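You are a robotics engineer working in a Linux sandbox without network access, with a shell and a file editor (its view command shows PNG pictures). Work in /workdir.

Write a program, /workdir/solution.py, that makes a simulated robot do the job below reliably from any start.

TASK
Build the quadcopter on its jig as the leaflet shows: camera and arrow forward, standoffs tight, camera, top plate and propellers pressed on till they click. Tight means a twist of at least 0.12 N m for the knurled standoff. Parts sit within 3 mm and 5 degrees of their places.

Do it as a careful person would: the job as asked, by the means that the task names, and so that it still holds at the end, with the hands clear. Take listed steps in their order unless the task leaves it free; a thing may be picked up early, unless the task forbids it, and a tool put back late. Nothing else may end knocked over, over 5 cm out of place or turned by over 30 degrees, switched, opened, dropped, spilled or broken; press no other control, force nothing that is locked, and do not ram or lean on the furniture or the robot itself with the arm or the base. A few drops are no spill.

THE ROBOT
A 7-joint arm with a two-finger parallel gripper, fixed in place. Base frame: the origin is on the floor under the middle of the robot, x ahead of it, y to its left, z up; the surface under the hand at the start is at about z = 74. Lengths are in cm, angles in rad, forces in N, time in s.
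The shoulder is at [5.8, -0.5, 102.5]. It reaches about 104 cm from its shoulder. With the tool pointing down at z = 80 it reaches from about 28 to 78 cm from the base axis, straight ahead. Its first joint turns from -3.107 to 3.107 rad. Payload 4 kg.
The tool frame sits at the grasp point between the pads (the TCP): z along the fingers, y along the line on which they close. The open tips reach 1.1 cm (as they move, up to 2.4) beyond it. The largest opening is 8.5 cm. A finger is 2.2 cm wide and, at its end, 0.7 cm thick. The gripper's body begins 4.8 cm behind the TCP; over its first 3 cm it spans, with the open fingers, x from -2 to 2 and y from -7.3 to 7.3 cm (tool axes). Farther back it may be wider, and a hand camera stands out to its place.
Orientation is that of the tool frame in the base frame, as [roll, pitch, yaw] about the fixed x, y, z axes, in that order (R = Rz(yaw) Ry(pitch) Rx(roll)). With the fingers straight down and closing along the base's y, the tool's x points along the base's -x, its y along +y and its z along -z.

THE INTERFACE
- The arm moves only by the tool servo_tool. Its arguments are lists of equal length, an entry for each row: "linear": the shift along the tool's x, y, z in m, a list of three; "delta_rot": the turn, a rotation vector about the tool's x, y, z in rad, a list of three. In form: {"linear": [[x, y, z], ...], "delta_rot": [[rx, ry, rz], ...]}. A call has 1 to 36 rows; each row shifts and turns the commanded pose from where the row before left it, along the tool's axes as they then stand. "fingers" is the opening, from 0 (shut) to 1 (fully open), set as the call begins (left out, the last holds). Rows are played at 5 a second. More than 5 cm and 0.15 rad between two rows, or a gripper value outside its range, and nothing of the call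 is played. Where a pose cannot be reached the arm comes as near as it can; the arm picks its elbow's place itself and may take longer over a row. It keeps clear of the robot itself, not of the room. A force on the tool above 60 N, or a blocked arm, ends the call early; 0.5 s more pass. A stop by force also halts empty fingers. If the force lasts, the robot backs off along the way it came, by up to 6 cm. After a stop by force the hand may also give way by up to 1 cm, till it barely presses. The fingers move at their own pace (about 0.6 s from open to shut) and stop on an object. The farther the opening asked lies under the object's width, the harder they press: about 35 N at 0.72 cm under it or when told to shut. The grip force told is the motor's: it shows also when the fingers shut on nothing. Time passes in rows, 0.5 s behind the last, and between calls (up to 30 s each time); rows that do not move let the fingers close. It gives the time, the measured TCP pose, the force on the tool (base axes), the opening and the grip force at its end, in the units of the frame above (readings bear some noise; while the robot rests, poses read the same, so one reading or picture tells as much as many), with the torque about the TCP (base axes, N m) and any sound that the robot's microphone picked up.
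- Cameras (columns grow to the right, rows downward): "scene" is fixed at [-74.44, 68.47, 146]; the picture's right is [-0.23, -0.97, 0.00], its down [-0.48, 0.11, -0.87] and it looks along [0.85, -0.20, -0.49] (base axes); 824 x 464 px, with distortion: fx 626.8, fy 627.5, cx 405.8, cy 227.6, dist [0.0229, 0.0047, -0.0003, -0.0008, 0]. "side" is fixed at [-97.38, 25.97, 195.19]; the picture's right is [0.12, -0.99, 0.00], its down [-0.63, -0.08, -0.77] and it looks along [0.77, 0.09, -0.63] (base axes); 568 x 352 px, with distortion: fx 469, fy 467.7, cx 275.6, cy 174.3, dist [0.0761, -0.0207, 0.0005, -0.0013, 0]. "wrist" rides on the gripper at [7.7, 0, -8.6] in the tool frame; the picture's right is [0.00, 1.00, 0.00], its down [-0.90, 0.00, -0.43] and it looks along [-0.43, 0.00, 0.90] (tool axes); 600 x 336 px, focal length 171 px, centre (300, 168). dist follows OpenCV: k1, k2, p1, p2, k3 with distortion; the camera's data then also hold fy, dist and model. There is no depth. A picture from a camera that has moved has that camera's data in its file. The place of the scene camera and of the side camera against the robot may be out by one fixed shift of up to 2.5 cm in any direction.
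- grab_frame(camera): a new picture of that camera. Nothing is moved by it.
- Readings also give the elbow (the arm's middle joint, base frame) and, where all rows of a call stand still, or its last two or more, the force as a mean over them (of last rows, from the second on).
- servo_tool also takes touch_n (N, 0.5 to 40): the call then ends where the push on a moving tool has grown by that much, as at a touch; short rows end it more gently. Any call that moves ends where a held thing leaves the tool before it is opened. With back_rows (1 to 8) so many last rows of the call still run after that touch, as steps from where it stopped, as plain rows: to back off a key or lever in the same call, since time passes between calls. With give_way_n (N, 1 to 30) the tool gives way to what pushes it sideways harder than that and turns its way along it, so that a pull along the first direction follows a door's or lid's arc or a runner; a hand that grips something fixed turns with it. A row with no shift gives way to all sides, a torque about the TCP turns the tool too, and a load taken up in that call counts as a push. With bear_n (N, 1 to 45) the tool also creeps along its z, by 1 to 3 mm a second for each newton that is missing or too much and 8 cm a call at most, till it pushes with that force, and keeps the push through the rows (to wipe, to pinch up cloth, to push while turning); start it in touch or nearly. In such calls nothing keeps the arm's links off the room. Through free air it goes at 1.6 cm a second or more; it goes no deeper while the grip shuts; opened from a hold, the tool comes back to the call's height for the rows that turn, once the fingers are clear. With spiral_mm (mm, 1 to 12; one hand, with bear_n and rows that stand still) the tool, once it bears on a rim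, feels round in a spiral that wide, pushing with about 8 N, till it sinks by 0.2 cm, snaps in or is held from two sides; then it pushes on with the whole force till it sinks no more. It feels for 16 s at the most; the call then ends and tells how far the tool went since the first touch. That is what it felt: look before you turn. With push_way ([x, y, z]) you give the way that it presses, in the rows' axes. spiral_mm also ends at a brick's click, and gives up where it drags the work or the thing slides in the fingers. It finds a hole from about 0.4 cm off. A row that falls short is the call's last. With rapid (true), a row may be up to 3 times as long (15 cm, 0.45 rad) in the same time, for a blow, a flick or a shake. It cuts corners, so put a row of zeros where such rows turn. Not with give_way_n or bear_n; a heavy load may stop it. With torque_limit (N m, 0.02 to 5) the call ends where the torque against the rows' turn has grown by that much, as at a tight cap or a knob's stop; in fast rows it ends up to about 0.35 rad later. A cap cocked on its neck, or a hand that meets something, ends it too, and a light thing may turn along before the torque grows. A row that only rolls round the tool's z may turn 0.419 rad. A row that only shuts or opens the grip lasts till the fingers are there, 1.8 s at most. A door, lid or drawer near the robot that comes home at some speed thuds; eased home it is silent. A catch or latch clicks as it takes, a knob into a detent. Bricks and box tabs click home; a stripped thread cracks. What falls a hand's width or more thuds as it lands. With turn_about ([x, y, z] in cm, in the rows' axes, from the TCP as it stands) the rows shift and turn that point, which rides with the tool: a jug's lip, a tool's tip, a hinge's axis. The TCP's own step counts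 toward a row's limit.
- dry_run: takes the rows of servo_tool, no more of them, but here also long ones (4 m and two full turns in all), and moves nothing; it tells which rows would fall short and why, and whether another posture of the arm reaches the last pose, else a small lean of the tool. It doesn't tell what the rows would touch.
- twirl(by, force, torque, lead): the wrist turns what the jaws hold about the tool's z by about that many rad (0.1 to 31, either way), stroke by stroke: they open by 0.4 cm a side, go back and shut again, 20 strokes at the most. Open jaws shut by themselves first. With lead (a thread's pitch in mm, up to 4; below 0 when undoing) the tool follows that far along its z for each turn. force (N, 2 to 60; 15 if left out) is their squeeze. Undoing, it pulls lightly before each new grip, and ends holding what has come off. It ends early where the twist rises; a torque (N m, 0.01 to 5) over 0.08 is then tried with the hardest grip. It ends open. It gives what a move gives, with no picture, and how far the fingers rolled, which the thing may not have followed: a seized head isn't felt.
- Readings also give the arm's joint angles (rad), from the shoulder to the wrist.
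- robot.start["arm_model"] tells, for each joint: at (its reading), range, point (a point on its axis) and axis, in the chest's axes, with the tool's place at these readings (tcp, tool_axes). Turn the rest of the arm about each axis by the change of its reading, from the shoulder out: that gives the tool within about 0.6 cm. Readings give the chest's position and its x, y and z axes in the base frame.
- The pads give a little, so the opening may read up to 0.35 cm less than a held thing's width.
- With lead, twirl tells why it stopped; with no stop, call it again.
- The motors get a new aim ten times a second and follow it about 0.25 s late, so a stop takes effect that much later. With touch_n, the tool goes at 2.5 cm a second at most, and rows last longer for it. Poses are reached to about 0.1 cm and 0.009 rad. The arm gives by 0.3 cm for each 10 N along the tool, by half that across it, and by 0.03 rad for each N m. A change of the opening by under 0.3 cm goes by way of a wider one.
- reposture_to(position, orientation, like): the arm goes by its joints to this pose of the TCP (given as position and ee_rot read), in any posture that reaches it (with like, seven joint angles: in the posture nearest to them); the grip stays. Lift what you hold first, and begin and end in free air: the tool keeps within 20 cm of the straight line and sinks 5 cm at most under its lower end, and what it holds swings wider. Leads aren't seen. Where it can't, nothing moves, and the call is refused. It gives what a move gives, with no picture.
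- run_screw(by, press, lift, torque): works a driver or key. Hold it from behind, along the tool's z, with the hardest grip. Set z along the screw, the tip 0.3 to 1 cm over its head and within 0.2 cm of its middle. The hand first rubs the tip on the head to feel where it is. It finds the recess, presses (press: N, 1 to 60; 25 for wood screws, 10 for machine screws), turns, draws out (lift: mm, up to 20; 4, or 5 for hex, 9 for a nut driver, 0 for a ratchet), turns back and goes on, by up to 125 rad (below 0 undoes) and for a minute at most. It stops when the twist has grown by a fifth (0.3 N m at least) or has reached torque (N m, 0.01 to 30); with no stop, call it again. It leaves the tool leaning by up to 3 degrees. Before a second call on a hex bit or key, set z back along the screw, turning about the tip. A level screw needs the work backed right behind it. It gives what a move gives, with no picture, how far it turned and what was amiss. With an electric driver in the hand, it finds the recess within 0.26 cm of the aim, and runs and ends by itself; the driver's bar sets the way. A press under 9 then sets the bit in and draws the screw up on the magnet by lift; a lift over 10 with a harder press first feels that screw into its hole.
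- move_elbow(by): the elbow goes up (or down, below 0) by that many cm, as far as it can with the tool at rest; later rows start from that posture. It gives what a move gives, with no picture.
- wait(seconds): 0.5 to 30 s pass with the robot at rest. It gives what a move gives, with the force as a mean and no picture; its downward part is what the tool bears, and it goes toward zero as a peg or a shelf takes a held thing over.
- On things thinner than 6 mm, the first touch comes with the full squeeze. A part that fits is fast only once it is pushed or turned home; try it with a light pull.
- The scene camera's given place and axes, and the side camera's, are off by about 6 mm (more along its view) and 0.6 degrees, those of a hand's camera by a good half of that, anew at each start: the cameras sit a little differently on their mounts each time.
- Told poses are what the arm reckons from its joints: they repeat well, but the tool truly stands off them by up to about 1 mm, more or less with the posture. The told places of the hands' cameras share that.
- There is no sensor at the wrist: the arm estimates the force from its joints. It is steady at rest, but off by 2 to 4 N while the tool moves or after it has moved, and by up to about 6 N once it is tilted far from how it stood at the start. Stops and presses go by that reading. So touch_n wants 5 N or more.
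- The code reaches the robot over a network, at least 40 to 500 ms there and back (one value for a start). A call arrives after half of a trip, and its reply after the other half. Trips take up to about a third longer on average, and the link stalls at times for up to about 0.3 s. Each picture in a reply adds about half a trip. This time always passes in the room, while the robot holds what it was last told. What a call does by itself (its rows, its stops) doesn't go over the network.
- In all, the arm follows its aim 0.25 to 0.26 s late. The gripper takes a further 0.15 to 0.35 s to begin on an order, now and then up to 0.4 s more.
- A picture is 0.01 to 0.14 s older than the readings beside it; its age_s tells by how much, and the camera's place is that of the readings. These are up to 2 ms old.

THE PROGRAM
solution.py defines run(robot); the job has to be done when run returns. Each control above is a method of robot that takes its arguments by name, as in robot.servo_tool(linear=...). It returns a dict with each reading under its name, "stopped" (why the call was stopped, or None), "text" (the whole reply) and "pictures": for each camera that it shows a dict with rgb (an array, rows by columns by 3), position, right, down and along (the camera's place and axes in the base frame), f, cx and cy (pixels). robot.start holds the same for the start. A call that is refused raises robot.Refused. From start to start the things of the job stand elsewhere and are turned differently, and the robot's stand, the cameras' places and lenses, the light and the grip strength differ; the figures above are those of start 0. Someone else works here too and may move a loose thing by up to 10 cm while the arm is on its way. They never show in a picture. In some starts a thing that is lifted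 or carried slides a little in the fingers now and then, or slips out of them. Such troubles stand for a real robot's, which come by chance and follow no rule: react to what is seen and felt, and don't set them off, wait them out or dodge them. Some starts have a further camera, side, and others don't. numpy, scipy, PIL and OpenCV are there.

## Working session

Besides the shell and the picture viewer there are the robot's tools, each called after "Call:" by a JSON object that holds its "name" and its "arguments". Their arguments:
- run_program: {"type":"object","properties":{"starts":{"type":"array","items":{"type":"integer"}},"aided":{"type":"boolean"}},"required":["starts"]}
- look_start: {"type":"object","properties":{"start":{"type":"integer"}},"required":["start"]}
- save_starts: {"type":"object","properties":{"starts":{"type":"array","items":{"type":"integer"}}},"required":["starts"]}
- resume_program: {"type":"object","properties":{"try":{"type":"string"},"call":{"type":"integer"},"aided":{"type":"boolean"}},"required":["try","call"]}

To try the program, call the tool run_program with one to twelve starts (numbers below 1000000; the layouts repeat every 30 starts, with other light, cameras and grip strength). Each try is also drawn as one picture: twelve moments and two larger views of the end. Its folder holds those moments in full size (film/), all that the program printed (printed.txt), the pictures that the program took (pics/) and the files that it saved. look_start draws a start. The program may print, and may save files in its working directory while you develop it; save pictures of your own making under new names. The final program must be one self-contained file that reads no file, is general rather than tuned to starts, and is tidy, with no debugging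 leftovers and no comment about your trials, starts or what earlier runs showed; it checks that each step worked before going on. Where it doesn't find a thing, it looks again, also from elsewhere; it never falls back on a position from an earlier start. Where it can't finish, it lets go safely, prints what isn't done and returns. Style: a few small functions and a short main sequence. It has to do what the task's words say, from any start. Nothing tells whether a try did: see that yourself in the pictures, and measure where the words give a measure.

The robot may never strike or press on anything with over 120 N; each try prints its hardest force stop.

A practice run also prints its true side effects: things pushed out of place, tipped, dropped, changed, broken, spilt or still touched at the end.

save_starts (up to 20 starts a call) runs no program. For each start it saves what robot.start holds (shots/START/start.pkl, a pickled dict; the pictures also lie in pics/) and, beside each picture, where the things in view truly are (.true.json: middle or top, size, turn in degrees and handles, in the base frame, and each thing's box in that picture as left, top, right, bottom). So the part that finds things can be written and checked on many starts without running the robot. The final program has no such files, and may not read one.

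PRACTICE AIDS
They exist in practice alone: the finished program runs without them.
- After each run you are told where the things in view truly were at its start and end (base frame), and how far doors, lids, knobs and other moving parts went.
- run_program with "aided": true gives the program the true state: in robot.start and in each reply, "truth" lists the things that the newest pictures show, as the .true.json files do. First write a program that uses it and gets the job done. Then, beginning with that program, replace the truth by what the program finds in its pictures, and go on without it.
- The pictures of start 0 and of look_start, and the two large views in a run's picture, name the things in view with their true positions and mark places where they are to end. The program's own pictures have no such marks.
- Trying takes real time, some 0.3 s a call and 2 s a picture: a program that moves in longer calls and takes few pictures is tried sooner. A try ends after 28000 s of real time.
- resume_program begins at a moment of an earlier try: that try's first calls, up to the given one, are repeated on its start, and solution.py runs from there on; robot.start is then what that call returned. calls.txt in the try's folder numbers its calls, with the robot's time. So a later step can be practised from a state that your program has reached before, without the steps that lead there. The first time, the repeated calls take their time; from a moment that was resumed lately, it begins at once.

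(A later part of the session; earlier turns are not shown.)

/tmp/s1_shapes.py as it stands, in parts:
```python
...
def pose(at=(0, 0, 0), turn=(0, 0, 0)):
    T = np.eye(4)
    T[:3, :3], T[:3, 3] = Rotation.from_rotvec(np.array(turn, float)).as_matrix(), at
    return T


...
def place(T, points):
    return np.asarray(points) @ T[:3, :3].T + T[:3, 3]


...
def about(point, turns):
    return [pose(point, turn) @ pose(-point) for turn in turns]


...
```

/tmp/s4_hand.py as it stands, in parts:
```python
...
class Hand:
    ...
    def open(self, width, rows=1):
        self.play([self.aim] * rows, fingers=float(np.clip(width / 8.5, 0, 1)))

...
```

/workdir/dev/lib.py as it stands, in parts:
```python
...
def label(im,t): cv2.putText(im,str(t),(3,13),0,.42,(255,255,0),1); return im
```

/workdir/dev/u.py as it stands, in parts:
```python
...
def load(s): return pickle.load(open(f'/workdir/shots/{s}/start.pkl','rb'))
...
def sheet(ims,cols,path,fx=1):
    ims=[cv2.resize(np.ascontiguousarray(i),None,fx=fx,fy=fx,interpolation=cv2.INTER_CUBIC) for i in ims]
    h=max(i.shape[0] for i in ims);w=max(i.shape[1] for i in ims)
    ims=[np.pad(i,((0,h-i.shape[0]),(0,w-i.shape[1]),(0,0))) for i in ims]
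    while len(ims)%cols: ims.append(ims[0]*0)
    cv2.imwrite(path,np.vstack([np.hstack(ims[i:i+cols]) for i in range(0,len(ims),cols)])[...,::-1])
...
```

```bash
cd /workdir/dev && cat s6_search.py; cat tcase.py; ls ../runs/022_start11 | head -20
```

```text
# ---------------------------------------------------------------- finding the parts

CHANCE = np.random.default_rng(0)
RACKS, LEAFLET, LEAFLET_ROOM = Shape(rack_pieces(), 0.4), Shape(leaflet_pieces(), 0.7), Shape(leaflet_room(), 1.5)
SHEET, CRADLE = Shape(sheet_pieces(30), 1.0), Shape(cradle_pieces())
CLUTTER, BENCH_TOP = Shape(clutter_pieces(), 1.5), Shape([box((-32, 26), (-65, 65), (-1, 4), GREY)], 20)
SIGHTS = unit(np.random.default_rng(1).normal(size=(200, 3)))


class Thing:
    """A part, where it is believed to be. trust is the share of it that the pictures bear out."""

    def __init__(self, kind, T, trust=1.0):
        self.kind, self.shape, self.T, self.trust, self.views = kind, kind.shape, T, trust, []

    @property
    def middle(self):
        return place(self.T, self.shape.middle)

    @property
    def cloud(self):
        return place(self.T, self.shape.cloud)

    def distance(self, points):
        return self.shape.depth(place(inv(self.T), np.atleast_2d(points)))


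def bodies(things):
    return [(thing.shape, thing.T) for thing in things]


@lru_cache(None)
def patches(shape, count):
    """Some points of the skin, their normals, their paints and the area that each stands for from each of the SIGHTS."""
    painted = np.flatnonzero(shape.skin_paint != MIXED)
    index = painted[np.linspace(0, len(painted) - 1, count).astype(int)]
    points, paints = shape.skin[index], shape.skin_paint[index]
    eyes = shape.middle - 1000 * SIGHTS
    seen = [shape.cast(eye, unit(points - eye))[0] > norm(points - eye) - 0.3 for eye in eyes]
    worth = np.select([paints == DARK, paints == WHITE, paints == GOLD], [0.6, 0.6, 2.5], 1)
    area = np.float32(seen * worth * shape.pitch ** 2 * len(painted) / len(index))
    return np.float32(np.c_[points, np.ones(len(index))].T), np.float32(shape.facing[index].T), paints, area


def evidence(shape, poses, views, count=200):
    """For each pose, the area whose colours bear the shape out, and the share of the visible area that this is."""
    points, facing, paints, areas = patches(shape, count)
    total, most = 0, 0
    for view in views:
        local = np.float32(inv(view.camera) @ poses)[:, :3]
        x, y, z = (local @ points).transpose(1, 0, 2)
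        scale = np.float32(view.focal) / np.maximum(z, 1)
        column, row = (np.int32(a * scale + np.float32(c + 0.5)) for a, c in zip((x, y), view.centre))
        inside = (column > 0) & (column < view.size[0]) & (row > 0) & (row < view.size[1])
        codes = view.codes.ravel()[(row * view.size[0] + column) * inside] * inside
        sight = np.float32(np.einsum("nij,ni->nj", local[:, :, :3], unit(local @ np.r_[shape.middle, 1])))
        area = np.maximum(-sight @ facing, 0) * areas[(sight @ SIGHTS.T).argmax(1)] / len(views)
        total, most = total + (area * GAIN[paints, codes]).sum(1), most + (area * (codes > 0)).sum(1)
    return total, total / (most + 0.2)


def jittered(poses, pivot, spread):
    """Random neighbours of the poses. spread is along and about the base's axes."""
    steps = CHANCE.normal(size=(len(poses), 6)) * spread * CHANCE.uniform(0.2, 1, (len(poses), 1))
    result = poses.copy()
    result[:, :3, :3] = Rotation.from_rotvec(steps[:, 3:]).as_matrix() @ poses[:, :3, :3]
    result[:, :3, 3] += steps[:, :3] + (poses - result)[:, :3, :3] @ pivot
    return result


def breed(poses, merit, pivot, spread, rounds=8):
    """The best pose that a few rounds of choosing and jittering give."""
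    for k in range(rounds):
        best = poses[np.argsort(-merit(poses))[:max(40 - 6 * k, 8)]]
        poses = np.vstack([best, jittered(np.resize(best, (160, 4, 4)), pivot, np.array(spread) * 0.8 ** k)])
    return poses[merit(poses).argmax()]


def turned_at_random(count, yaw, tilt=0.0):
    turns = Rotation.from_rotvec(CHANCE.normal(size=(count, 3)) * [tilt, tilt, 0])
    poses = np.tile(np.eye(4), (count, 1, 1))
    poses[:, :3, :3] = (turns * Rotation.from_rotvec(CHANCE.uniform(-yaw, yaw, (count, 1)) * Z)).as_matrix()
    return poses


def find_leaflet(jig, views):
    poses = turned_at_random(1500, 0.6)
    poses[:, :2, 3] = CHANCE.uniform((-30, -25), (-12, 25), (len(poses), 2))
    T = breed(jig @ poses, lambda poses: evidence(LEAFLET, poses, views, 600)[1], np.zeros(3), (2, 3, 0, 0, 0, .1), 14)
    return fit(SHEET, T, views, (), (12, 8, 4), (1, 2, .001, .0001, .0001, .1))[0]


def sharpness(view, points):
    """How much a view's word counts at these points."""
    ray = points - view.eye
    return (view.lookup(view.codes, points) > 0) * (20 * ray[..., 2] / (ray ** 2).sum(-1)) ** 4


def votes(views, points):
    """For each vivid paint, the share of the views that show it at these points."""
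    total, weight = 0, 0.002
    for view in views:
        counts = sharpness(view, points)
        total, weight = total + counts * LIKE[:len(VIVID), view.lookup(view.codes, points)], weight + counts
    return total / weight


def seeds(shares, grid):
    """The points of the grid at which the views agree best on a paint."""
    shares = cv2.GaussianBlur(np.float32(shares), (0, 0), 0.7).reshape(grid.shape[:3])
    best = shares.max(2) + CHANCE.uniform(0, 0.01, shares.shape[:2])
    return [grid[row, column, shares[row, column].argmax()] for row, column in peaks(best, 7, 60) if best[row, column] > 0.3]


class Sighting(Thing):
    """A guess at a part, and what it is worth in the views."""

    def __init__(self, kind, T, views, floor, odds):
        super().__init__(kind, T.copy())
        self.rest, self.odds = kind.rest_of(T), odds
        self.views, self.floor, self.support = views, floor, None
        self.weigh()

    def search(self, seed):
        """Go to where the colours round the seed are explained best."""
        tilts = 0.1, 0.1 if seed[2] < self.floor + 4 else 0.6
        poses = np.vstack([turned_at_random(300, np.pi, tilt) for tilt in tilts]) @ self.rest
        points = CHANCE.choice(self.shape.skin[self.shape.skin_paint == self.kind.paint], len(poses))
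        poses[:, :3, 3] = seed - np.einsum("nij,nj->ni", poses[:, :3, :3], points)
        self.T = breed(poses, self.merit, self.shape.middle, (.7, .7, .4, .15, .15, .25), 6)
        if self.kind.squarish:
            poses = np.array([self.polished(self.T @ yawed(quarter)) for quarter in QUARTERS])
            self.T = poses[self.merit(poses).argmax()]
        self.weigh()
        return self

    def polished(self, T):
        spread = .4, .4, .4, .12, .12, .15
        return breed(np.vstack([T[None], jittered(np.tile(T, (80, 1, 1)), self.shape.middle, spread)]), self.merit,
                     self.shape.middle, spread, 3)

    def merit(self, poses):
        """Resting poses that explain much count most. Poses that reach into the bench are lifted out of it."""
        lift = (poses[:, 2, :3] @ self.shape.corners.T).min(1) + poses[:, 2, 3] - self.floor
        poses[:, 2, 3] -= np.minimum(lift, 0)
        area, share = evidence(self.shape, poses, self.views)
        tilt = np.arccos(np.clip(poses[:, 2, :3] @ self.rest[2, :3], -1, 1))
        return area * abs(share) * (1 - 0.3 * np.minimum(tilt, 1) - 0.03 * np.clip(lift, 0, 3) - 0.2 * (self.rest[2, 2] < 1))

    def weigh(self):
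        self.worth = self.odds * self.merit(self.T[None])[0] * (0.4 + (0.7 if self.support is None else self.support))
        if self.kind is CLAMP:  # Only its cradle tells it from the bottom plate.
            self.worth *= 0.55 + 0.6 * ramp(evidence(CRADLE, self.T[None], self.views)[1][0], 0, 0.5)
        self.area, self.trust = (float(a[0]) for a in evidence(self.shape, self.T[None], self.views))

    def sharpen(self, others):
        """Fit the edges."""
        self.T, self.support = fit(self.shape, self.polished(self.T), self.views, others, (4, 3, 2), (.5, .5, .5, .2, .2, .2))
        self.weigh()


def best_views(views, point):
    return sorted(views, key=lambda view: -sharpness(view, point))[:4]


def detect(wanted, views, jig, low, high, others=(), expected=(), unlikely=(), cell=0.5):
    """The parts between two corners of the jig's frame, no more of a kind than are wanted.
    What one part explains is not counted for the next."""
    def guess(kind, T, point):
        return Sighting(kind, T, best_views(views, point), jig[2, 3], 0.7 if kind in unlikely else 1)

    grid = place(jig, np.stack(np.meshgrid(np.arange(low[0], high[0], cell), np.arange(low[1], high[1], cell),
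                                           np.arange(0.5, high[2], 1.1)), -1))
    found, wanted, shares = [], Counter(wanted), votes(views, grid)
    for paints in ((RED, BLUE, GREEN, ORANGE), (DARK,), (GOLD,)):
        rivals = [guess(thing.kind, thing.T, thing.middle) for thing in expected if thing.kind.paint in paints]
        for paint, seed in ((paint, seed) for paint in paints for seed in seeds(shares[paint], grid)):
            if any(thing.distance(seed) < 0.3 for thing in found) or votes(best_views(views, seed), seed)[paint] < 0.25:
                continue
            for kind in (kind for kind in +wanted if kind.paint == paint):
                for rest in kind.rests:
                    if not any(r.kind is kind and r.trust > 0.8 and r.distance(seed) < 0.7 for r in rivals):
                        rivals.append(guess(kind, rest, seed).search(seed))
        while rivals := [r for r in rivals if wanted[r.kind] and r.trust > 0.25 and r.area > 0.13 * r.kind.area]:
            best = max(rivals, key=lambda r: r.worth)
            if best.support is None:
                best.sharpen([*others, *bodies(found)])
                note('  ?', best.kind.name, fp(inv(jig) @ best.T), 'area %.1f of %.1f trust %.2f sup %.2f' % (best.area, best.kind.area, best.trust, best.support)) if VERBOSE else 0  #dev
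                continue
            rivals.remove(best)
            if best.support > 0.15:
                found.append(Thing(best.kind, best.T, best.trust * best.support))
                wanted[best.kind] -= 1
                for view in views:
                    view.disregard(bodies([best]))
                for rival in rivals:
                    rival.weigh()
    return found


def identify(thing, views, others, floor, bonus=0.0):
    """Fit the part's pose and those that look like it. Gives the best of them and its support."""
    def rated(start, head_start=0.0):
        T, share = fit(thing.shape, start, views, others, (5, 3, 2, 2), (.5, .5, .5, .2, .2, .2))
        cloud = place(T, thing.shape.cloud)
        height = cloud[:, 2].min() - floor
        air = min(height, *(shape.depth(place(inv(P), cloud)).min() for shape, P in others if overlap(shape, P, cloud)), 9)
        return share + head_start - 0.3 * ramp(air, 0.2, 0.5) - 0.3 * ramp(-height, 0.2, 0.5), T, share

    return max([rated(thing.T, bonus), *(rated(thing.T @ guise) for guise in thing.kind.guises)], key=lambda r: r[0])[1:]


def looks_plain(T, views):
    """Whether the face of a board that is seen has neither ribs nor an arrow, as its underside."""
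    along = np.linspace(-1.45, 1.45, 40)
    grid = place(T, np.dstack(np.broadcast_arrays(along, np.linspace(-.5, .5, 8)[:, None], .45)))
    lines = [view.colours(view.pixels(grid)).mean((0, 2)) for view in views if view.lookup(view.open, grid).all()]
    relief = [np.std(line - np.polyval(np.polyfit(along, line, 2), along)) / line.mean() for line in lines]
    return max(relief, default=1) < 0.04


def overlap(shape, T, cloud):
    return norm(cloud - place(T, shape.middle)).min() < shape.radius + 1
from ev import *
import lib
class H: pass
def ex(s,n,kn,run='021'):
    d=rd(run,s); k=KN[kn]; V=[lv(d,m) for m in range(n-2,n+1)]; b=bench_of(V[0].state)
    c=[t for t in b.loose if t.kind is k]; t=min(c,key=lambda t:norm(t.middle-V[-1].tool[:3,3])); w=Worker(H(),b); w.views_of=lambda *a:V; w.look_round=lambda p:0
    lib._TRUTH[:]=V[-1].truth; print('---',s,n,kn); t0=time.time(); f=w.examine(t); print('  t %.1f'%(time.time()-t0))
    if f is None: return
    t0=time.time(); first=b.first_to_move(f); p=b.plan(f); print('  first',first and first.kind.name,'t %.1f'%(time.time()-t0))
    if p.grip:
        g=p.grip; T,rest,c=setting_down(k,inv(g.pose),g.width,.06)
        print('  grip',g.pose[:3,3].round(1),g.width,'lean %.0f cost %.2f'%(np.degrees(g.lean),p.cost),'tool lean %.0f'%np.degrees(tilt_of(f.T@g.pose@DOWN)),'release tilt %.0f rest %.0f toollean %.0f low %.2f'%(np.degrees(tilt_of(T)),np.degrees(tilt_of(rest)),np.degrees(tilt_of(T@g.pose@DOWN)),lowest(T@g.pose,hull_of(g.width).corners)))
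        pts=np.vstack([hull_of(g.width).corners,hull_of(g.width).cloud,place(inv(g.pose),k.shape.cloud)]); b.loose.remove(f); t0=time.time()
        print('  way out',(b.way_out(place(f.T@g.pose,pts))@b.jig[:3,:3]).round(1),'t %.1f'%(time.time()-t0)); b.loose.append(f)
    else:
        t0=time.time(); st=b.stroke(f,[polar(1,a) for a in AROUND],0); print('  stroke',st and (fp(inv(b.jig)@st[0]),((st[1]-st[0])[:3,3]@b.jig[:3,:3]).round(1)),'t %.1f'%(time.time()-t0))
    if k in PROPELLERS and tilt_of(f.T)>2:
        a=unit(np.cross(f.T[:3,0],Z)); st=b.stroke(f,[w for w in (a,-a) if w@f.T[:3,2]<.2],.65); print('  topple',st and (fp(inv(b.jig)@st[0]),((st[1]-st[0])[:3,3]@b.jig[:3,:3]).round(1)))
if __name__=='__main__':
  for a in [(20,158,'speed controller'),(27,169,'flight controller'),(22,84,'blue arm'),(23,89,'blue arm'),(29,104,'red arm'),(3,82,'blue arm'),(25,186,'standoff'),(28,253,'standoff'),(28,227,'standoff'),(1,169,'standoff'),(20,309,'red propeller'),(5,199,'red propeller'),(18,319,'top plate')]: ex(*a)
bench105.pkl
bench147.pkl
bench177.pkl
bench237.pkl
bench294.pkl
calls.txt
film
film.png
log.txt
pics
printed.txt
solution.py
v001.pkl
v002.pkl
v003.pkl
v004.pkl
v005.pkl
v006.pkl
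v007.pkl
v008.pkl
```

View /workdir/start0/pics/000_scene.png

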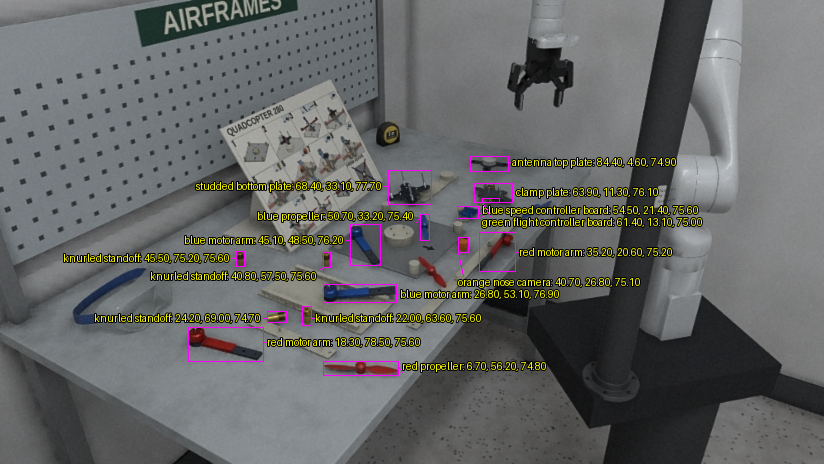

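```bash
cd /workdir/dev && grep -c "travel short" ../runs/0{17,21,22}_start*/log.txt | grep -v ":0"; grep -h "travel short" ../runs/0{17,21}_start*/log.txt | cut -c1-230 | head -30; grep -h " straight" ../runs/017_start*/log.txt | wc -l; grep -h -B2 -A4 refused ../runs/017_start2/log.txt | cut -c1-150
```

```text
../runs/022_start11/log.txt:3
../runs/022_start17/log.txt:7
../runs/022_start9/log.txt:116
23
[199]  held [-0.4 -0.0 0.5 0.4 1.0 0.4] sup 0.89 w 1.80 
[199]  aside (17.3 -41.1 0.27 y82 t17) [0.5 0.1 -1.0 0.3 -0.2 -0.1] [ 3. -1.  1.]
[199] refused [ 2.76  0.97  0.89  1.49  0.43  0.95 -1.54] it found no way there; nothing moved
[199] refused [ 2.76  0.82  0.92  1.4   0.47  1.11 -1.4 ] it found no way there; nothing moved
[199] refused [ 2.74  0.71  0.92  1.22  0.5   1.3  -1.24] it found no way there; nothing moved
[199]  straight [ 2.74  0.71  0.92  1.22  0.5   1.3  -1.24]
[200]  joints [ 1.91  0.78  0.87  1.52 -0.63  1.15 -0.9 ]
[201]  joints [ 2.04  0.88  0.85  1.34 -0.67  1.22 -1.13]
[202]  joints [ 1.78  1.    0.83  1.05 -0.69  1.34 -1.05]
```

```bash
cd /workdir/dev && cat lib.py ev.py x_res.py callno.py s0_dev.py; cat s2_parts.py | sed -n 130,235p
```

```text
import sys,glob,os,pickle,json,time; sys.path.insert(0,'/workdir/dev')
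from u import sheet,gain,truth,P
for f in ['s1_shapes.py','s0_dev.py']+sorted(os.path.basename(f) for f in glob.glob('/workdir/dev/s[2-9]_*.py')): exec(compile(open('/workdir/dev/'+f).read(),f,'exec'))
_LOG[0]='/dev/stdout'
np.set_printoptions(precision=2,suppress=True,linewidth=200)
def rd(run,start=None): return sorted(glob.glob(f'/workdir/runs/{run}*'+(f'_start{start}' if start is not None else '')))[-1]
def raw(d,n):
    p,tool,w,m,tr,*st=pickle.load(open(f'{d}/v{n:03d}.pkl','rb')); p['state']=st[0] if st else None; p['rgb']=cv2.imdecode(p['rgb'],1); return p,tool,w,m,tr
def lv(d,n,mount=None,bench=None):
    p,tool,w,m,tr=raw(d,n)
    if mount is None:
        mount=Mount(inv(tool)@told_pose(p))
        if isinstance(m,dict): vars(mount).update(m)
        else: mount.error=m
    st=p['state']; v=View(p,tool,w,mount,bench or (st and (BENCH,st['jig']))); v.truth=tr; v.n=n; v.state=st; return v
def things(L): return [Thing(next(k for k in KINDS if k.name==n),T,t) for n,T,t in L]
def bench_of(st):
    b=Bench(st['jig'],st['leaflet']); b.loose=things(st['loose']); b.built=things(st['built']); return b
def pics(d,ns,cols=4,box=(150,40,450,280),fx=1.5,path='/tmp/a.png'):
    L=[]
    for n in ns:
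        im=np.ascontiguousarray(gain(raw(d,n)[0]['rgb'],1.35)[box[1]:box[3],box[0]:box[2]]); cv2.putText(im,str(n),(3,14),0,.5,(255,0,255),1); L.append(im)
    sheet(L,cols,path,fx)
NAMES={'antenna top plate':TOP,'blue motor arm':ARMS[0],'red motor arm':ARMS[1],'blue propeller':PROPELLERS[0],'red propeller':PROPELLERS[1],'blue speed controller board':CONTROLLER,'clamp plate':CLAMP,'green flight controller board':FLIGHT,'knurled standoff':STANDOFF,'orange nose camera':CAMERA,'studded bottom plate':BOTTOM}
KINDS=list(NAMES.values())
def draw(v,bs,fx=2,g=1.25,col=(0,255,0)):
    im=cv2.resize(gain(v.rgb,g),None,fx=fx,fy=fx,interpolation=cv2.INTER_CUBIC)
    for sh,T in bs:
        idx=outline(sh,T,v,[])[0]
        for p in v.pixels(place(T,sh.edge[idx])): im[int((p[1]+.5)*fx),int((p[0]+.5)*fx)]=col
    return im
def mosaic(V,J,things,c=.2,extra=()):
    x,y=np.meshgrid(np.arange(-32,28,c),np.arange(-62,62,c),indexing='ij'); G=place(J,np.dstack([x,y,0*x+.7]))
    acc=np.zeros(x.shape+(3,)); W=np.zeros(x.shape)
    for v in V:
        w=v.lookup(v.open,G)/(norm(G-v.eye)/(v.eye[2]-74))**24; acc+=v.colours(v.pixels(G))*w[...,None]; W+=w
    im=np.uint8(np.clip(acc/(W[...,None]+1e-30)*170,0,255)); px=lambda p:np.int32(((place(inv(J),p)[...,:2]+[32,62])/c)[...,::-1])
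    for sh,T in [(t.shape,t.T) for t in things]+list(extra):
        for cs,_ in sh.pieces: cv2.polylines(im,[cv2.convexHull(px(place(T,cs)))],True,(0,255,0),1)
    for t in things: cv2.putText(im,'%s%.0f'%(t.kind.name.split()[-1][:1]+t.kind.name[:2],t.trust*100),tuple(map(int,px(t.middle)+[8,-8])),0,.4,(255,0,255),1)
    return im
PAL=np.array([[255,0,0],[0,80,255],[0,200,0],[255,128,0],[0,0,0],[255,230,0]],float)
def classes(v):
    L=LIKE[:6][:,v.codes]; im=np.einsum('phw,pc->hwc',L,PAL)+(1-L.sum(0).clip(0,1))[...,None]*190; im[v.codes==0]=(255,180,255); return np.uint8(im.clip(0,255))
def zoom(v,c,r,im=None,size=230):
    p=v.pixels(np.array(c,float)); h=r*v.focal/((c-v.eye)@v.camera[:3,2]); k=size/2/h
    im=np.uint8(np.clip(v.rgb/v.white*170,0,255)) if im is None else im; f=im.shape[0]/v.rgb.shape[0]
    return cv2.warpAffine(im,np.array([[k/f,0,size/2-k*p[0]+(k/f-k)*.5],[0,k/f,size/2-k*p[1]+(k/f-k)*.5]]),(size,size),flags=cv2.INTER_LINEAR)
def overlay(v,bs,c,r,size=300,others=(),reach=2):
    """zoomed crop with model edges: green = found, magenta = not"""
    im=np.ascontiguousarray(zoom(v,c,r,size=size)); p=v.pixels(np.array(c,float)); k=size/2/(r*v.focal/((c-v.eye)@v.camera[:3,2]))
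    for sh,T in bs:
        e=Edges(sh,T,v,others,reach)
        if not len(e.points): continue
        h=ramp(e.quality,.05,.3)*ramp(abs(e.misfit(T)),1.3,.5)
        for q,hh in zip((v.pixels(place(T,e.points))-p)*k+size/2,h): cv2.circle(im,(int(q[0]),int(q[1])),1,(0,255,0) if hh>.5 else (255,0,255),-1)
    return im
def label(im,t): cv2.putText(im,str(t),(3,13),0,.42,(255,255,0),1); return im
from lib import *
import re
KN={k.name:k for k in KINDS}
def events(run,what):
    """(dir,start,n,kind,line)"""
    out=[]
    for f in sorted(glob.glob(f'/workdir/runs/{run}*/log.txt')):
        d=os.path.dirname(f); s=int(d.split('start')[1]); k=None
        for l in open(f):
            m=re.search(r' fit (.*?) \(',l)
            if m: k=KN[m.group(1)]
            m=re.match(r'\[(\d+)\] +'+what+' ',l)
            if m: out.append((d,s,int(m.group(1)),k,l.strip()))
    return out
def true_of(tr,kind,T):
    c=[u for u in tr or [] if NAMES.get(u['name']) is kind]; m=place(T,kind.shape.middle)
    u=min(c,key=lambda u:norm(np.array(u['centre'])-m),default=None)
    return u if u and norm(np.array(u['centre'])-m)<3.5 else None
def err(u,kind,T):
    """centre error cm, tilt error deg, yaw error deg"""
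    d=np.array(u['centre'])-place(T,kind.shape.middle); y=np.degrees(np.arctan2(T[1,0],T[0,0]))-u['yaw']; per=360/len(kind.turns)
    return d,np.degrees(tilt_of(T))-u.get('tilt',0),(y+per/2)%per-per/2
def resumed(robot, path):
    p, tool, w, m, tr, st = _pk.load(open(path, 'rb'))
    KS = {k.name: k for k, _ in STEPS}
    th = lambda L: [Thing(KS[n], T, t) for n, T, t in L]
    hand = Hand.__new__(Hand); hand.robot, hand.clicks = robot, 0
    hand.read(robot.start); hand.aim = hand.tool
    hand.mount = Mount(np.eye(4)); vars(hand.mount).update(m)
    b = Bench(st['jig'], st['leaflet']); b.loose, b.built = th(st['loose']), th(st['built'])
    wk = Worker(hand, b); wk.load = (th(st['load']) or [None])[0]; wk.grip_width = st['width']
    _N[0] = int(path[-7:-4]) - 1
    return wk
def tr(name):
    return [(u['centre'], u['yaw'], u.get('tilt')) for u in _TRUTH if name in u['name']]
import sys,glob
d=sorted(glob.glob(f'/workdir/runs/{sys.argv[1]}*_start{sys.argv[2]}'))[-1]
g=[l.split() for l in open(d+'/calls.txt') if 'grab_frame' in l]
for n in sys.argv[3:]: print(d.split('/')[-1],'picture',n,'is call',g[int(n)-1][:2])
import pickle as _pk, time as _tm  #dev
_N = [0, '']  #dev
_LOG = ['log.txt']  #dev
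def note(*a): print(f'[{_N[0]}]', *a, file=open(_LOG[0], 'a'))  #dev
def fm(g): return '[' + ' '.join('%.1f' % x for x in np.r_[g[:3] * 10, np.degrees(g[3:])]) + ']'  #dev
def fp(T): return '(%.1f %.1f %.2f y%.0f t%.0f)' % (*T[:3, 3], np.degrees(np.arctan2(T[1, 0], T[0, 0])), np.degrees(tilt_of(T)))  #dev
def extra(h): return ' / '.join(l for l in h.text.split('\n') if not l.startswith(('time_s', 'position', 'ee_rot', 'contact_f', 'ft_t', 'gripper_w', 'grip_f', 'joint', 'elbow', 'chest', 'mean f'))).split('; the commanded')[0].replace('the force on the tool changed by as much as was asked', 'TOUCH')[:250]  #dev
def keep(reply, h):  #dev
    _TRUTH[:] = reply.get('truth') or []; _N[0] += 1; p = dict(reply['pictures']['wrist']); p['rgb'] = cv2.imencode('.png', np.uint8(p['rgb']))[1]  #dev
    _pk.dump((p, h.tool, h.width, dict(vars(h.mount)), reply.get('truth'), state()), open(f'v{_N[0]:03d}.pkl', 'wb'))  #dev
_W = []  #dev
def state():  #dev
    if not _W: return None  #dev
    w = _W[0]; b = w.bench; f = lambda L: [(t.kind.name, t.T, t.trust) for t in L]  #dev
    return dict(jig=b.jig, leaflet=b.leaflet, loose=f(b.loose), built=f(b.built), load=f([w.load] if w.load else []), width=w.grip_width, time=w.hand.time)  #dev
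def heard(h):  #dev
    for l in h.text.split('\n'):  #dev
        if l.startswith('heard'): note('  ~', l[:60], 't %.1f' % h.time)  #dev
VERBOSE = 0  #dev
_TRUTH = []  #dev
_NAMES = {'antenna top plate': 'top plate', 'blue motor arm': 'blue arm', 'red motor arm': 'red arm', 'blue speed controller board': 'speed controller', 'green flight controller board': 'flight controller', 'knurled standoff': 'standoff', 'orange nose camera': 'camera', 'studded bottom plate': 'bottom plate'}  #dev
def off_truth(t):  #dev
    c = [u for u in _TRUTH if _NAMES.get(u['name'], u['name']) == t.kind.name]  #dev
    if not c: return ''  #dev
    w = place(t.T, t.shape.corners); m = (w.min(0) + w.max(0)) / 2 if 0 else t.middle  #dev
    u = min(c, key=lambda u: norm(np.array(u['centre']) - m)); d = (np.array(u['centre']) - m) * 10  #dev
    return '' if norm(d) > 50 else 'T(%.0f %.0f %.0f t%s)' % (*d, u.get('tilt', 0))  #dev
def report(b):  #dev
    note('leaflet', fp(inv(b.jig) @ b.leaflet), 'missing', [(k.name, n) for k, n in (b.wanted() - Counter(t.kind for t in b.loose)).items()], 'weak', [(t.kind.name, round(t.trust, 2)) for t in b.loose if t.trust < .3])  #dev
    _pk.dump((b.jig, b.leaflet, [(t.kind.name, t.T, t.trust) for t in b.loose]), open(f'bench{_N[0]:03d}.pkl', 'wb'))  #dev
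def finish(w):  #dev
    w.look(); print('built', len(w.bench.built), 't %.0f cpu %.0f' % (w.hand.time, _tm.process_time()))  #dev
_DROP = [0.0, None]  #dev
def forced_drop(w, path):  #dev
    if not w.load or not _DROP[0]: return  #dev
    if _DROP[1] is None: _DROP[1] = np.random.default_rng(int(abs(w.hand.joints.sum()) * 1e5))  #dev
    if len(path) < 4 or _DROP[1].random() > _DROP[0]: return  #dev
    h = w.hand; k = int(_DROP[1].integers(1, len(path) - 1)); rest = path[k:k + 2]  #dev
    h.go(*path[:k], step=4.9); h.go(*rest, step=4.9, fingers=min(1, (w.grip_width + 1.2) / 8.5)); h.open(0, 2)  #dev
    note('!! FORCED DROP', w.load.kind.name, fp(inv(w.bench.jig) @ h.tool @ w.load.T), 'w %.1f' % h.width)  #dev
    h.stopped = 'left the tool' if h.width < 0.5 * w.grip_width else None; w.check_load()  #dev
              slab(.75, (y + .7, z - .7), (y + 1.3, z - 1.3), (y + 1.6, z - 3.8), (y + .7, z - 3.8)),
              slab(1.4, (y + .1, z - 3.8), (y + 1.6, z - 3.8), (y + 3.2, z - 5.4), (6.6, -9.5), (.5, -9.5), (.5, -8))]
    body = [box((-3.1, 3.1), (-2, 2), (-9, -6.9), DARK), disc(4.4, (-31, -9), DARK, sides=12)]
    housings = [box((3, 10), (-1.8, 1.8), (-13, -7.6), DARK), box((3, 8), (-4.8, 4.8), (-18, -14), DARK)]
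    return Shape(around([0, np.pi], *finger) + body + housings * cameras, 2.0)


class Kind:
    """A kind of part.
    entry: its height over the seat when it first meets the airframe; stop: where it may come to rest unforced.
    on_studs: it slides down the bottom plate's studs. clicks: it is pressed on. spins: it sits on one round post.
    turns: the turns about z that leave it as it is.
    rests: the ways it can lie. steady: the tilt from which it rights itself. guises: poses that look much like it."""

    def __init__(self, name, pieces, paint, handles, entry, stop=0.3, clicks=False, spins=False, turns=(0,), rests=(),
                 steady=0, guises=(), pitch=0.2):
        self.name, self.shape, self.paint, self.handles = name, Shape(pieces, pitch), paint, handles
        self.entry, self.stop, self.clicks, self.spins = entry, stop, clicks, spins
        self.steady, self.guises, self.on_studs = steady, guises, entry > 3
        self.turns = np.array([yawed(turn) for turn in turns])
        self.rests = np.array([np.eye(4), *(pose(turn=turn) for turn in rests)])
        self.area = self.shape.facing[:, 2].clip(0).sum() * pitch ** 2
        self.squarish = len(turns) == 1 and norm(self.shape.middle[:2]) < 2

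    def rest_of(self, T):
        """The way of lying that is nearest to a pose."""
        return self.rests[(self.rests[:, 2, :3] @ T[2, :3]).argmax()]


# A handle is a pair of lines for the pads. Its frame lies midway between their lower ends, y across, z along them.
Handle = namedtuple("Handle", "frame width height cost")


def handle(at, across, width, height, cost=0, up=Z):
    frame = pose(at)
    frame[:3, :3] = np.c_[np.cross(across, up), across, up]
    return [Handle(frame, width, height, cost)]


def round_handle(at, *measures):
    return [h for angle in np.arange(12) * np.pi / 12 for h in handle(at, polar(1, angle), *measures)]


def pin_handles(reach, z, *measures):
    return [h for angle in QUARTERS for h in handle(polar(reach, angle, z), polar(1, angle + np.pi / 2), *measures)]


def flat_handles(x, z, thick, half):
    """Across the thickness of a part that lies on its side."""
    return [h for side in (-1, 1) for h in handle((x, -side * half, z), Z, thick, 2 * half, .5, side * Y)]


def board_handles(back):
    corners = [h for side in (-1, 1) for h in handle(.1 * Z, unit(X + side * Y), 5, .65, 1)]
    sides = handle(.1 * Z, Y, 3.7, .67) + [h for x in (-1.3, 0, 1.3) for h in handle((x, 0, .7), Y, 3.72, .67, 0, -Z)]
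    return sides + handle(((1.85 - back) / 2, 0, .05), X, 1.85 + back, .5, .8) + corners


def board(name, pieces, paint, back, entry):
    return Kind(name, pieces, paint, board_handles(back), entry, rests=OVER, steady=1.2, guises=TURNED, pitch=.15)


def arm(colour, paint):
    sleeve = [h for x, cost in ((7.8, 0), (9.2, .05), (10.6, .1)) for h in handle((x, 0, .05), Y, 1.82, .68, cost)]
    root = handle((3, 0, .05), Y, 1.8, .45, .8) + handle((5, 0, .05), Y, 1.8, .45, .8)
    belly = [h for x in (7.8, 10.6) for h in handle((x, 0, .68), Y, 1.82, .68, 0, -Z)]
    handles = sleeve + root + belly + round_handle((14, 0, .85), 2.82, 1.2, .5) + flat_handles(9.5, .37, .73, .6)
    return Kind(f"{colour} arm", arm_pieces(paint), paint, handles, 4.6, .25, rests=SIDEWAYS + [2.6 * X, -2.6 * X],
                steady=.55, guises=[pose(x * X) for x in (-1.2, -.6, .6, 1.2)])


def propeller(colour, paint):
    hub = round_handle(.1 * Z, 1.8, 1.17) + handle(.8 * Z, X, 1.8, .47, .5) + handle(1.2 * Z, Y, 1.8, 1.2, .5, -Z)
    handles = hub + flat_handles(0, .87, 1.75, .5)
    return Kind(f"{colour} propeller", propeller_pieces(paint), paint, handles, .95, clicks=True, spins=True,
                turns=QUARTERS[::2], rests=SIDEWAYS + [2.28 * X, -2.28 * X] + OVER, steady=.35,
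                guises=about(.6 * Z, np.outer(np.arange(1, 8) * np.pi / 4, X)), pitch=.15)


SIDEWAYS, ENDWAYS, OVER = [np.pi / 2 * X, -np.pi / 2 * X], [np.pi / 2 * Y, -np.pi / 2 * Y], [np.pi * X]
TURNED = [yawed(quarter) for quarter in QUARTERS[1:]]
CUBE = [turn for turn in Rotation.create_group("O").as_rotvec() if norm(turn) > 1]
BOTTOM = Kind("bottom plate", bottom_pieces(), DARK, pin_handles(3.18, 2, 6.76, 2.9), .6, turns=QUARTERS)
CLAMP = Kind("clamp plate", clamp_pieces(), DARK,
             pin_handles(1.4, .7, 3.33, 1.5) + handle((5.6, 0, .3), Y, 2.6, .8, .6)
             + handle(.7 * Z, unit(X + Y), 4.6, 1.5, .4) + handle(.7 * Z, unit(X - Y), 4.6, 1.5, .4), 4.1, guises=TURNED)
STANDOFF = Kind("standoff", standoff_pieces(), GOLD,
                round_handle(1.9 * Z, 1.6, 1.28) + round_handle(3 * Z, 1.6, 1.15, 1, -Z) + flat_handles(0, 1.59, 3.18, .55),
                3.9, .7, spins=True, turns=np.arange(12) * np.pi / 6, rests=SIDEWAYS + OVER,
                guises=about(1.59 * Z, OVER), pitch=.12)
CAMERA = Kind("camera", camera_pieces(), ORANGE,
              handle(.7 * Z, Y, 1.78, 1.34) + handle(1.4 * Z, Y, 1.78, 1.4, 0, -Z) + handle((.56, 0, .7), X, 3.04, 1.2, .8),
              .9, clicks=True, rests=SIDEWAYS + ENDWAYS + OVER, steady=.5, guises=about(1.02 * Z, CUBE), pitch=.12)
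CONTROLLER = board("speed controller", controller_pieces(), BLUE, 2.67, 2.4)
FLIGHT = board("flight controller", flight_pieces(), GREEN, 1.85, 1.6)
TOP = Kind("top plate", top_pieces(), DARK, round_handle(.35 * Z, 4, 1.13), .75, clicks=True, turns=QUARTERS)
ARMS = arm("blue", BLUE), arm("red", RED)
PROPELLERS = propeller("blue", BLUE), propeller("red", RED)

# The leaflet's steps: each part and its seat on the jig.
STEPS = [(BOTTOM, pose(2.5 * Z)),
         *((ARMS[k % 2], pose(2.78 * Z, angle * Z)) for k, angle in enumerate(DIAGONALS)),
         (CLAMP, pose(3.28 * Z)),
         *((STANDOFF, pose(polar(4.5, angle, 3.48))) for angle in DIAGONALS),
         (CAMERA, pose((5.6, 0, 3.6))), (CONTROLLER, pose(3.55 * Z)), (FLIGHT, pose(4.35 * Z)), (TOP, pose(6.72 * Z)),
         *((PROPELLERS[k % 2], pose(polar(14, angle, 5.25), angle * Z)) for k, angle in enumerate(DIAGONALS))]
```

```bash
cd /workdir/dev && cat > t.py <<'E'
from lib import *
L=[]
for s in (9,11,17,2):
    f=glob.glob(f'/workdir/shots/{s}/pics/*scene.png')[0]; im=cv2.cvtColor(cv2.imread(f),cv2.COLOR_BGR2RGB); im=cv2.resize(im,(700,400)); label(im,s); L.append(im)
sheet(L,2,'/tmp/a.png',1)
E
OMP_NUM_THREADS=1 python3 t.py; ls ../runs/022_start9/film | head -20; grep -n "def about" -A6 s1_shapes.py
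```

```text
00_0s.png
01_41s.png
02_118s.png
03_168s.png
04_240s.png
05_343s.png
06_524s.png
07_720s.png
08_887s.png
09_1036s.png
10_1276s.png
11_1479s.png
45:def about(point, turns):
46-    return [pose(point, turn) @ pose(-point) for turn in turns]
47-
48-
49-def turn_of(T):
50-    return Rotation.from_matrix(T[:3, :3]).as_rotvec()
51-
```

View /tmp/a.png

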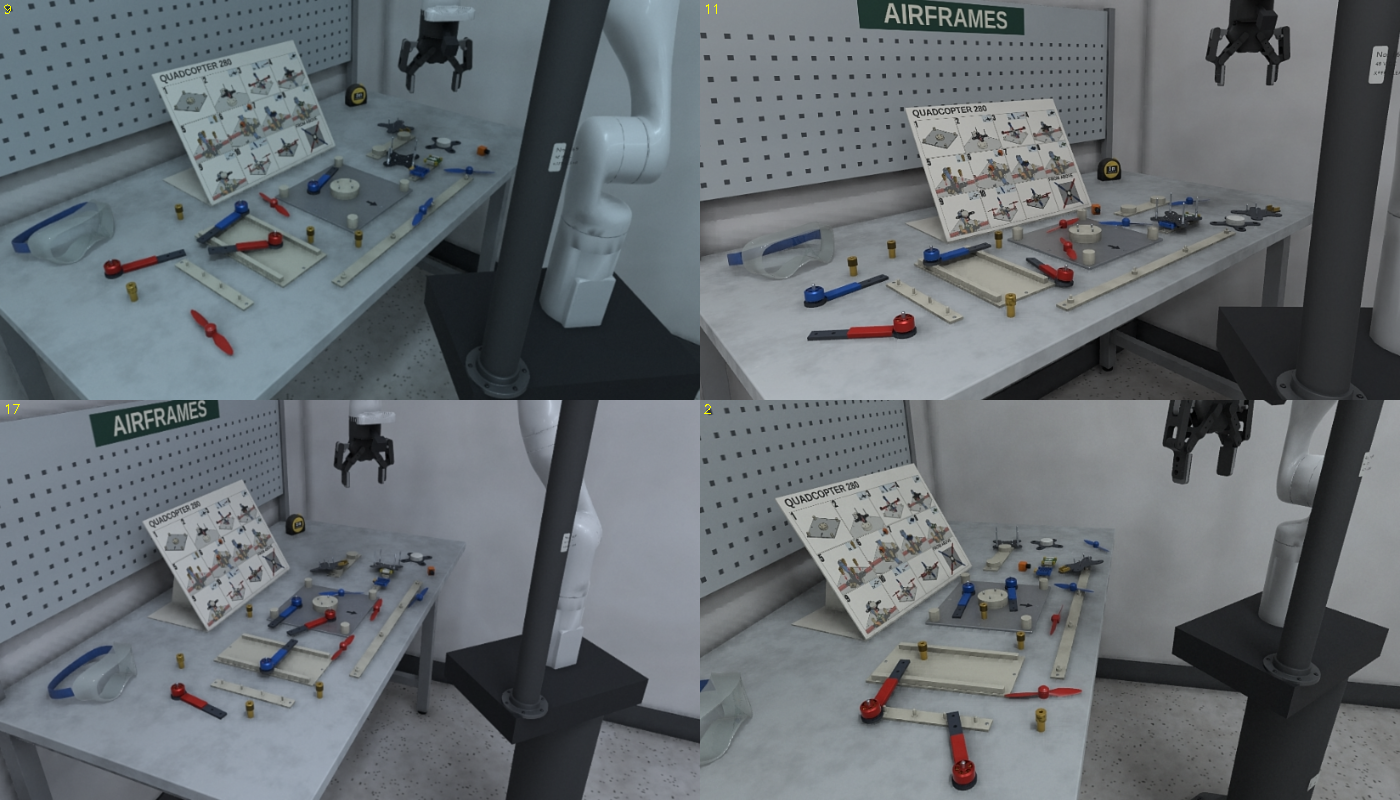

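```bash
cd /workdir/dev && cat > t.py <<'E'
from lib import *
L=[]
for f in ['022_start9/film/05_343s.png','022_start9/film/06_524s.png','022_start9/film/07_720s.png','022_start9/film/11_1479s.png']:
    im=cv2.cvtColor(cv2.imread('/workdir/runs/'+f),cv2.COLOR_BGR2RGB); print(im.shape); im=cv2.resize(im,(700,int(700*im.shape[0]/im.shape[1]))); L.append(im)
sheet(L,2,'/tmp/a.png',1)
m=pickle.load(open('/workdir/shots/9/start.pkl','rb')); M=m['arm_model']
def fk(q):
    T=pose(m['chest position']); P=[]
    for a,at,p,ax in zip(q,M['at'],M['point'],M['axis']):
        P.append(place(T,np.array(p))); T=T@about(np.array(p),[(a-at)*np.array(ax)])[0]
    return T@pose(M['tcp'],Rotation.from_matrix(np.transpose(M['tool_axes'])).as_rotvec()),np.array(P)
for q in ([2.13,.88,.02,2.02,-1.73,-1.03,1.85],[3.05,.27,1.12,1.58,-2.67,-1.35,1],[1.86,.93,.79,1.38,-.77,1.28,-.44],[2.83,1.5,1.35,1.84,-.62,.52,-1.12],[1.5,.9,-.75,.97,.56,1.44,.08],[.5,.25,0,1.55,0,1.34,0]):
    T,P=fk(q); print(q,'elbow',P[3].round(),'wrist',P[5].round(),'tcp',T[:3,3].round(),'z',T[:3,2].round(2),'x',T[:3,0].round(2))
E
OMP_NUM_THREADS=1 python3 t.py
```

```text
(400, 640, 3)
(400, 640, 3)
(400, 640, 3)
(400, 640, 3)
[2.13, 0.88, 0.02, 2.02, -1.73, -1.03, 1.85] elbow [-11.  28. 129.] wrist [-15.  34.  99.] tcp [ 8. 48. 83.] z [ 0.73  0.44 -0.52] x [-0.51  0.86  0.  ]
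[3.05, 0.27, 1.12, 1.58, -2.67, -1.35, 1] elbow [ -6.   2. 143.] wrist [-17.  31. 139.] tcp [  1.  41. 115.] z [ 0.56  0.33 -0.76] x [ 0.83 -0.2   0.53]
[1.86, 0.93, 0.79, 1.38, -0.77, 1.28, -0.44] elbow [ -3.  33. 127.] wrist [ 12.  56. 113.] tcp [ 8. 53. 83.] z [-0.16 -0.09 -0.98] x [ 0.86  0.47 -0.18]
[2.83, 1.5, 1.35, 1.84, -0.62, 0.52, -1.12] elbow [-34.  14. 105.] wrist [-17.  39.  97.] tcp [ 6. 53. 82.] z [ 0.76  0.44 -0.48] x [0.42 0.24 0.87]
[1.5, 0.9, -0.75, 0.97, 0.56, 1.44, 0.08] elbow [  9.  33. 129.] wrist [ -7.  59. 126.] tcp [-8. 59. 95.] z [-0.01  0.   -1.  ] x [-0.57  0.82  0.01]
[0.5, 0.25, 0, 1.55, 0, 1.34, 0] elbow [ 15.   5. 143.] wrist [ 42.  20. 136.] tcp [ 42.  20. 105.] z [ 0.  0. -1.] x [0.88 0.48 0.  ]
```

View /tmp/a.png

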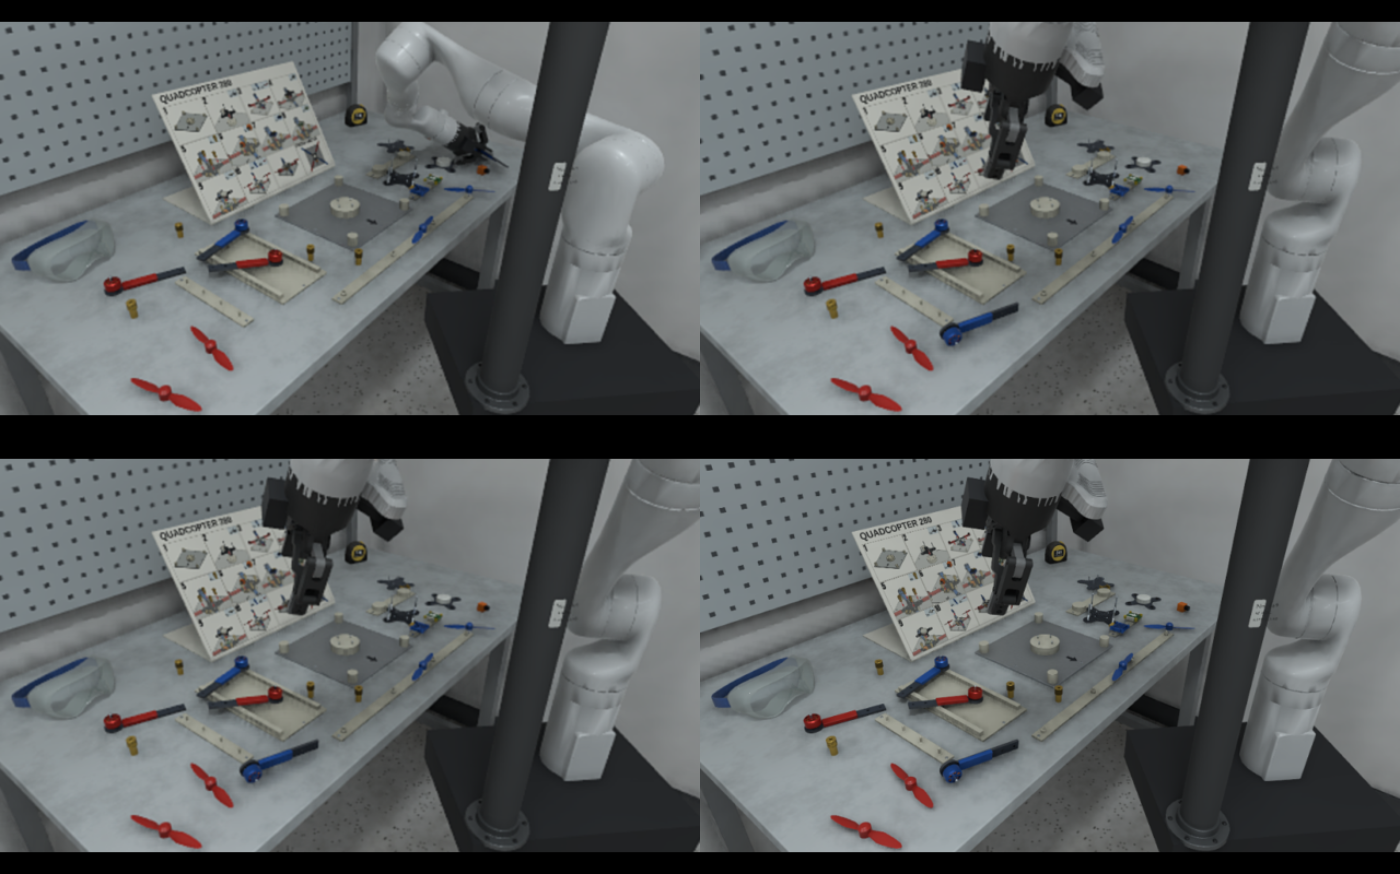

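```bash
cd /workdir/dev && cat > t.py <<'E'
from lib import *
L=[]
for s in range(30):
    m=pickle.load(open(f'/workdir/shots/{s}/start.pkl','rb'))
    if 'side' in m['pictures'] and len(L)<4: L.append(label(cv2.resize(np.uint8(m['pictures']['side']['rgb']),(700,434)),s))
sheet(L,2,'/tmp/a.png',1)
for s,(u,v) in ((9,(497,372)),(11,(630,388)),(17,(527,305)),(2,(598,275))):
    p=pickle.load(open(f'/workdir/shots/{s}/start.pkl','rb'))['pictures']['scene']; h,w=p['rgb'].shape[:2]
    d=np.array(p['along'])+(u*w/700-p['cx'])/p['f']*np.array(p['right'])+(v*h/400-p['cy'])/p['f']*np.array(p['down'])
    e=np.array(p['position']); print(s,e,(e+d*(74-e[2])/d[2]).round(1))
E
OMP_NUM_THREADS=1 python3 t.py
```

```text
9 [-52.71  43.69 132.02] [-4.7 16.2 74. ]
11 [-58.68  44.28 109.23] [-4.6 13.4 74. ]
17 [-71.05  82.61 141.31] [-4.4 15.6 74. ]
2 [-40.33  91.89 120.15] [-10.6  16.4  74. ]
```

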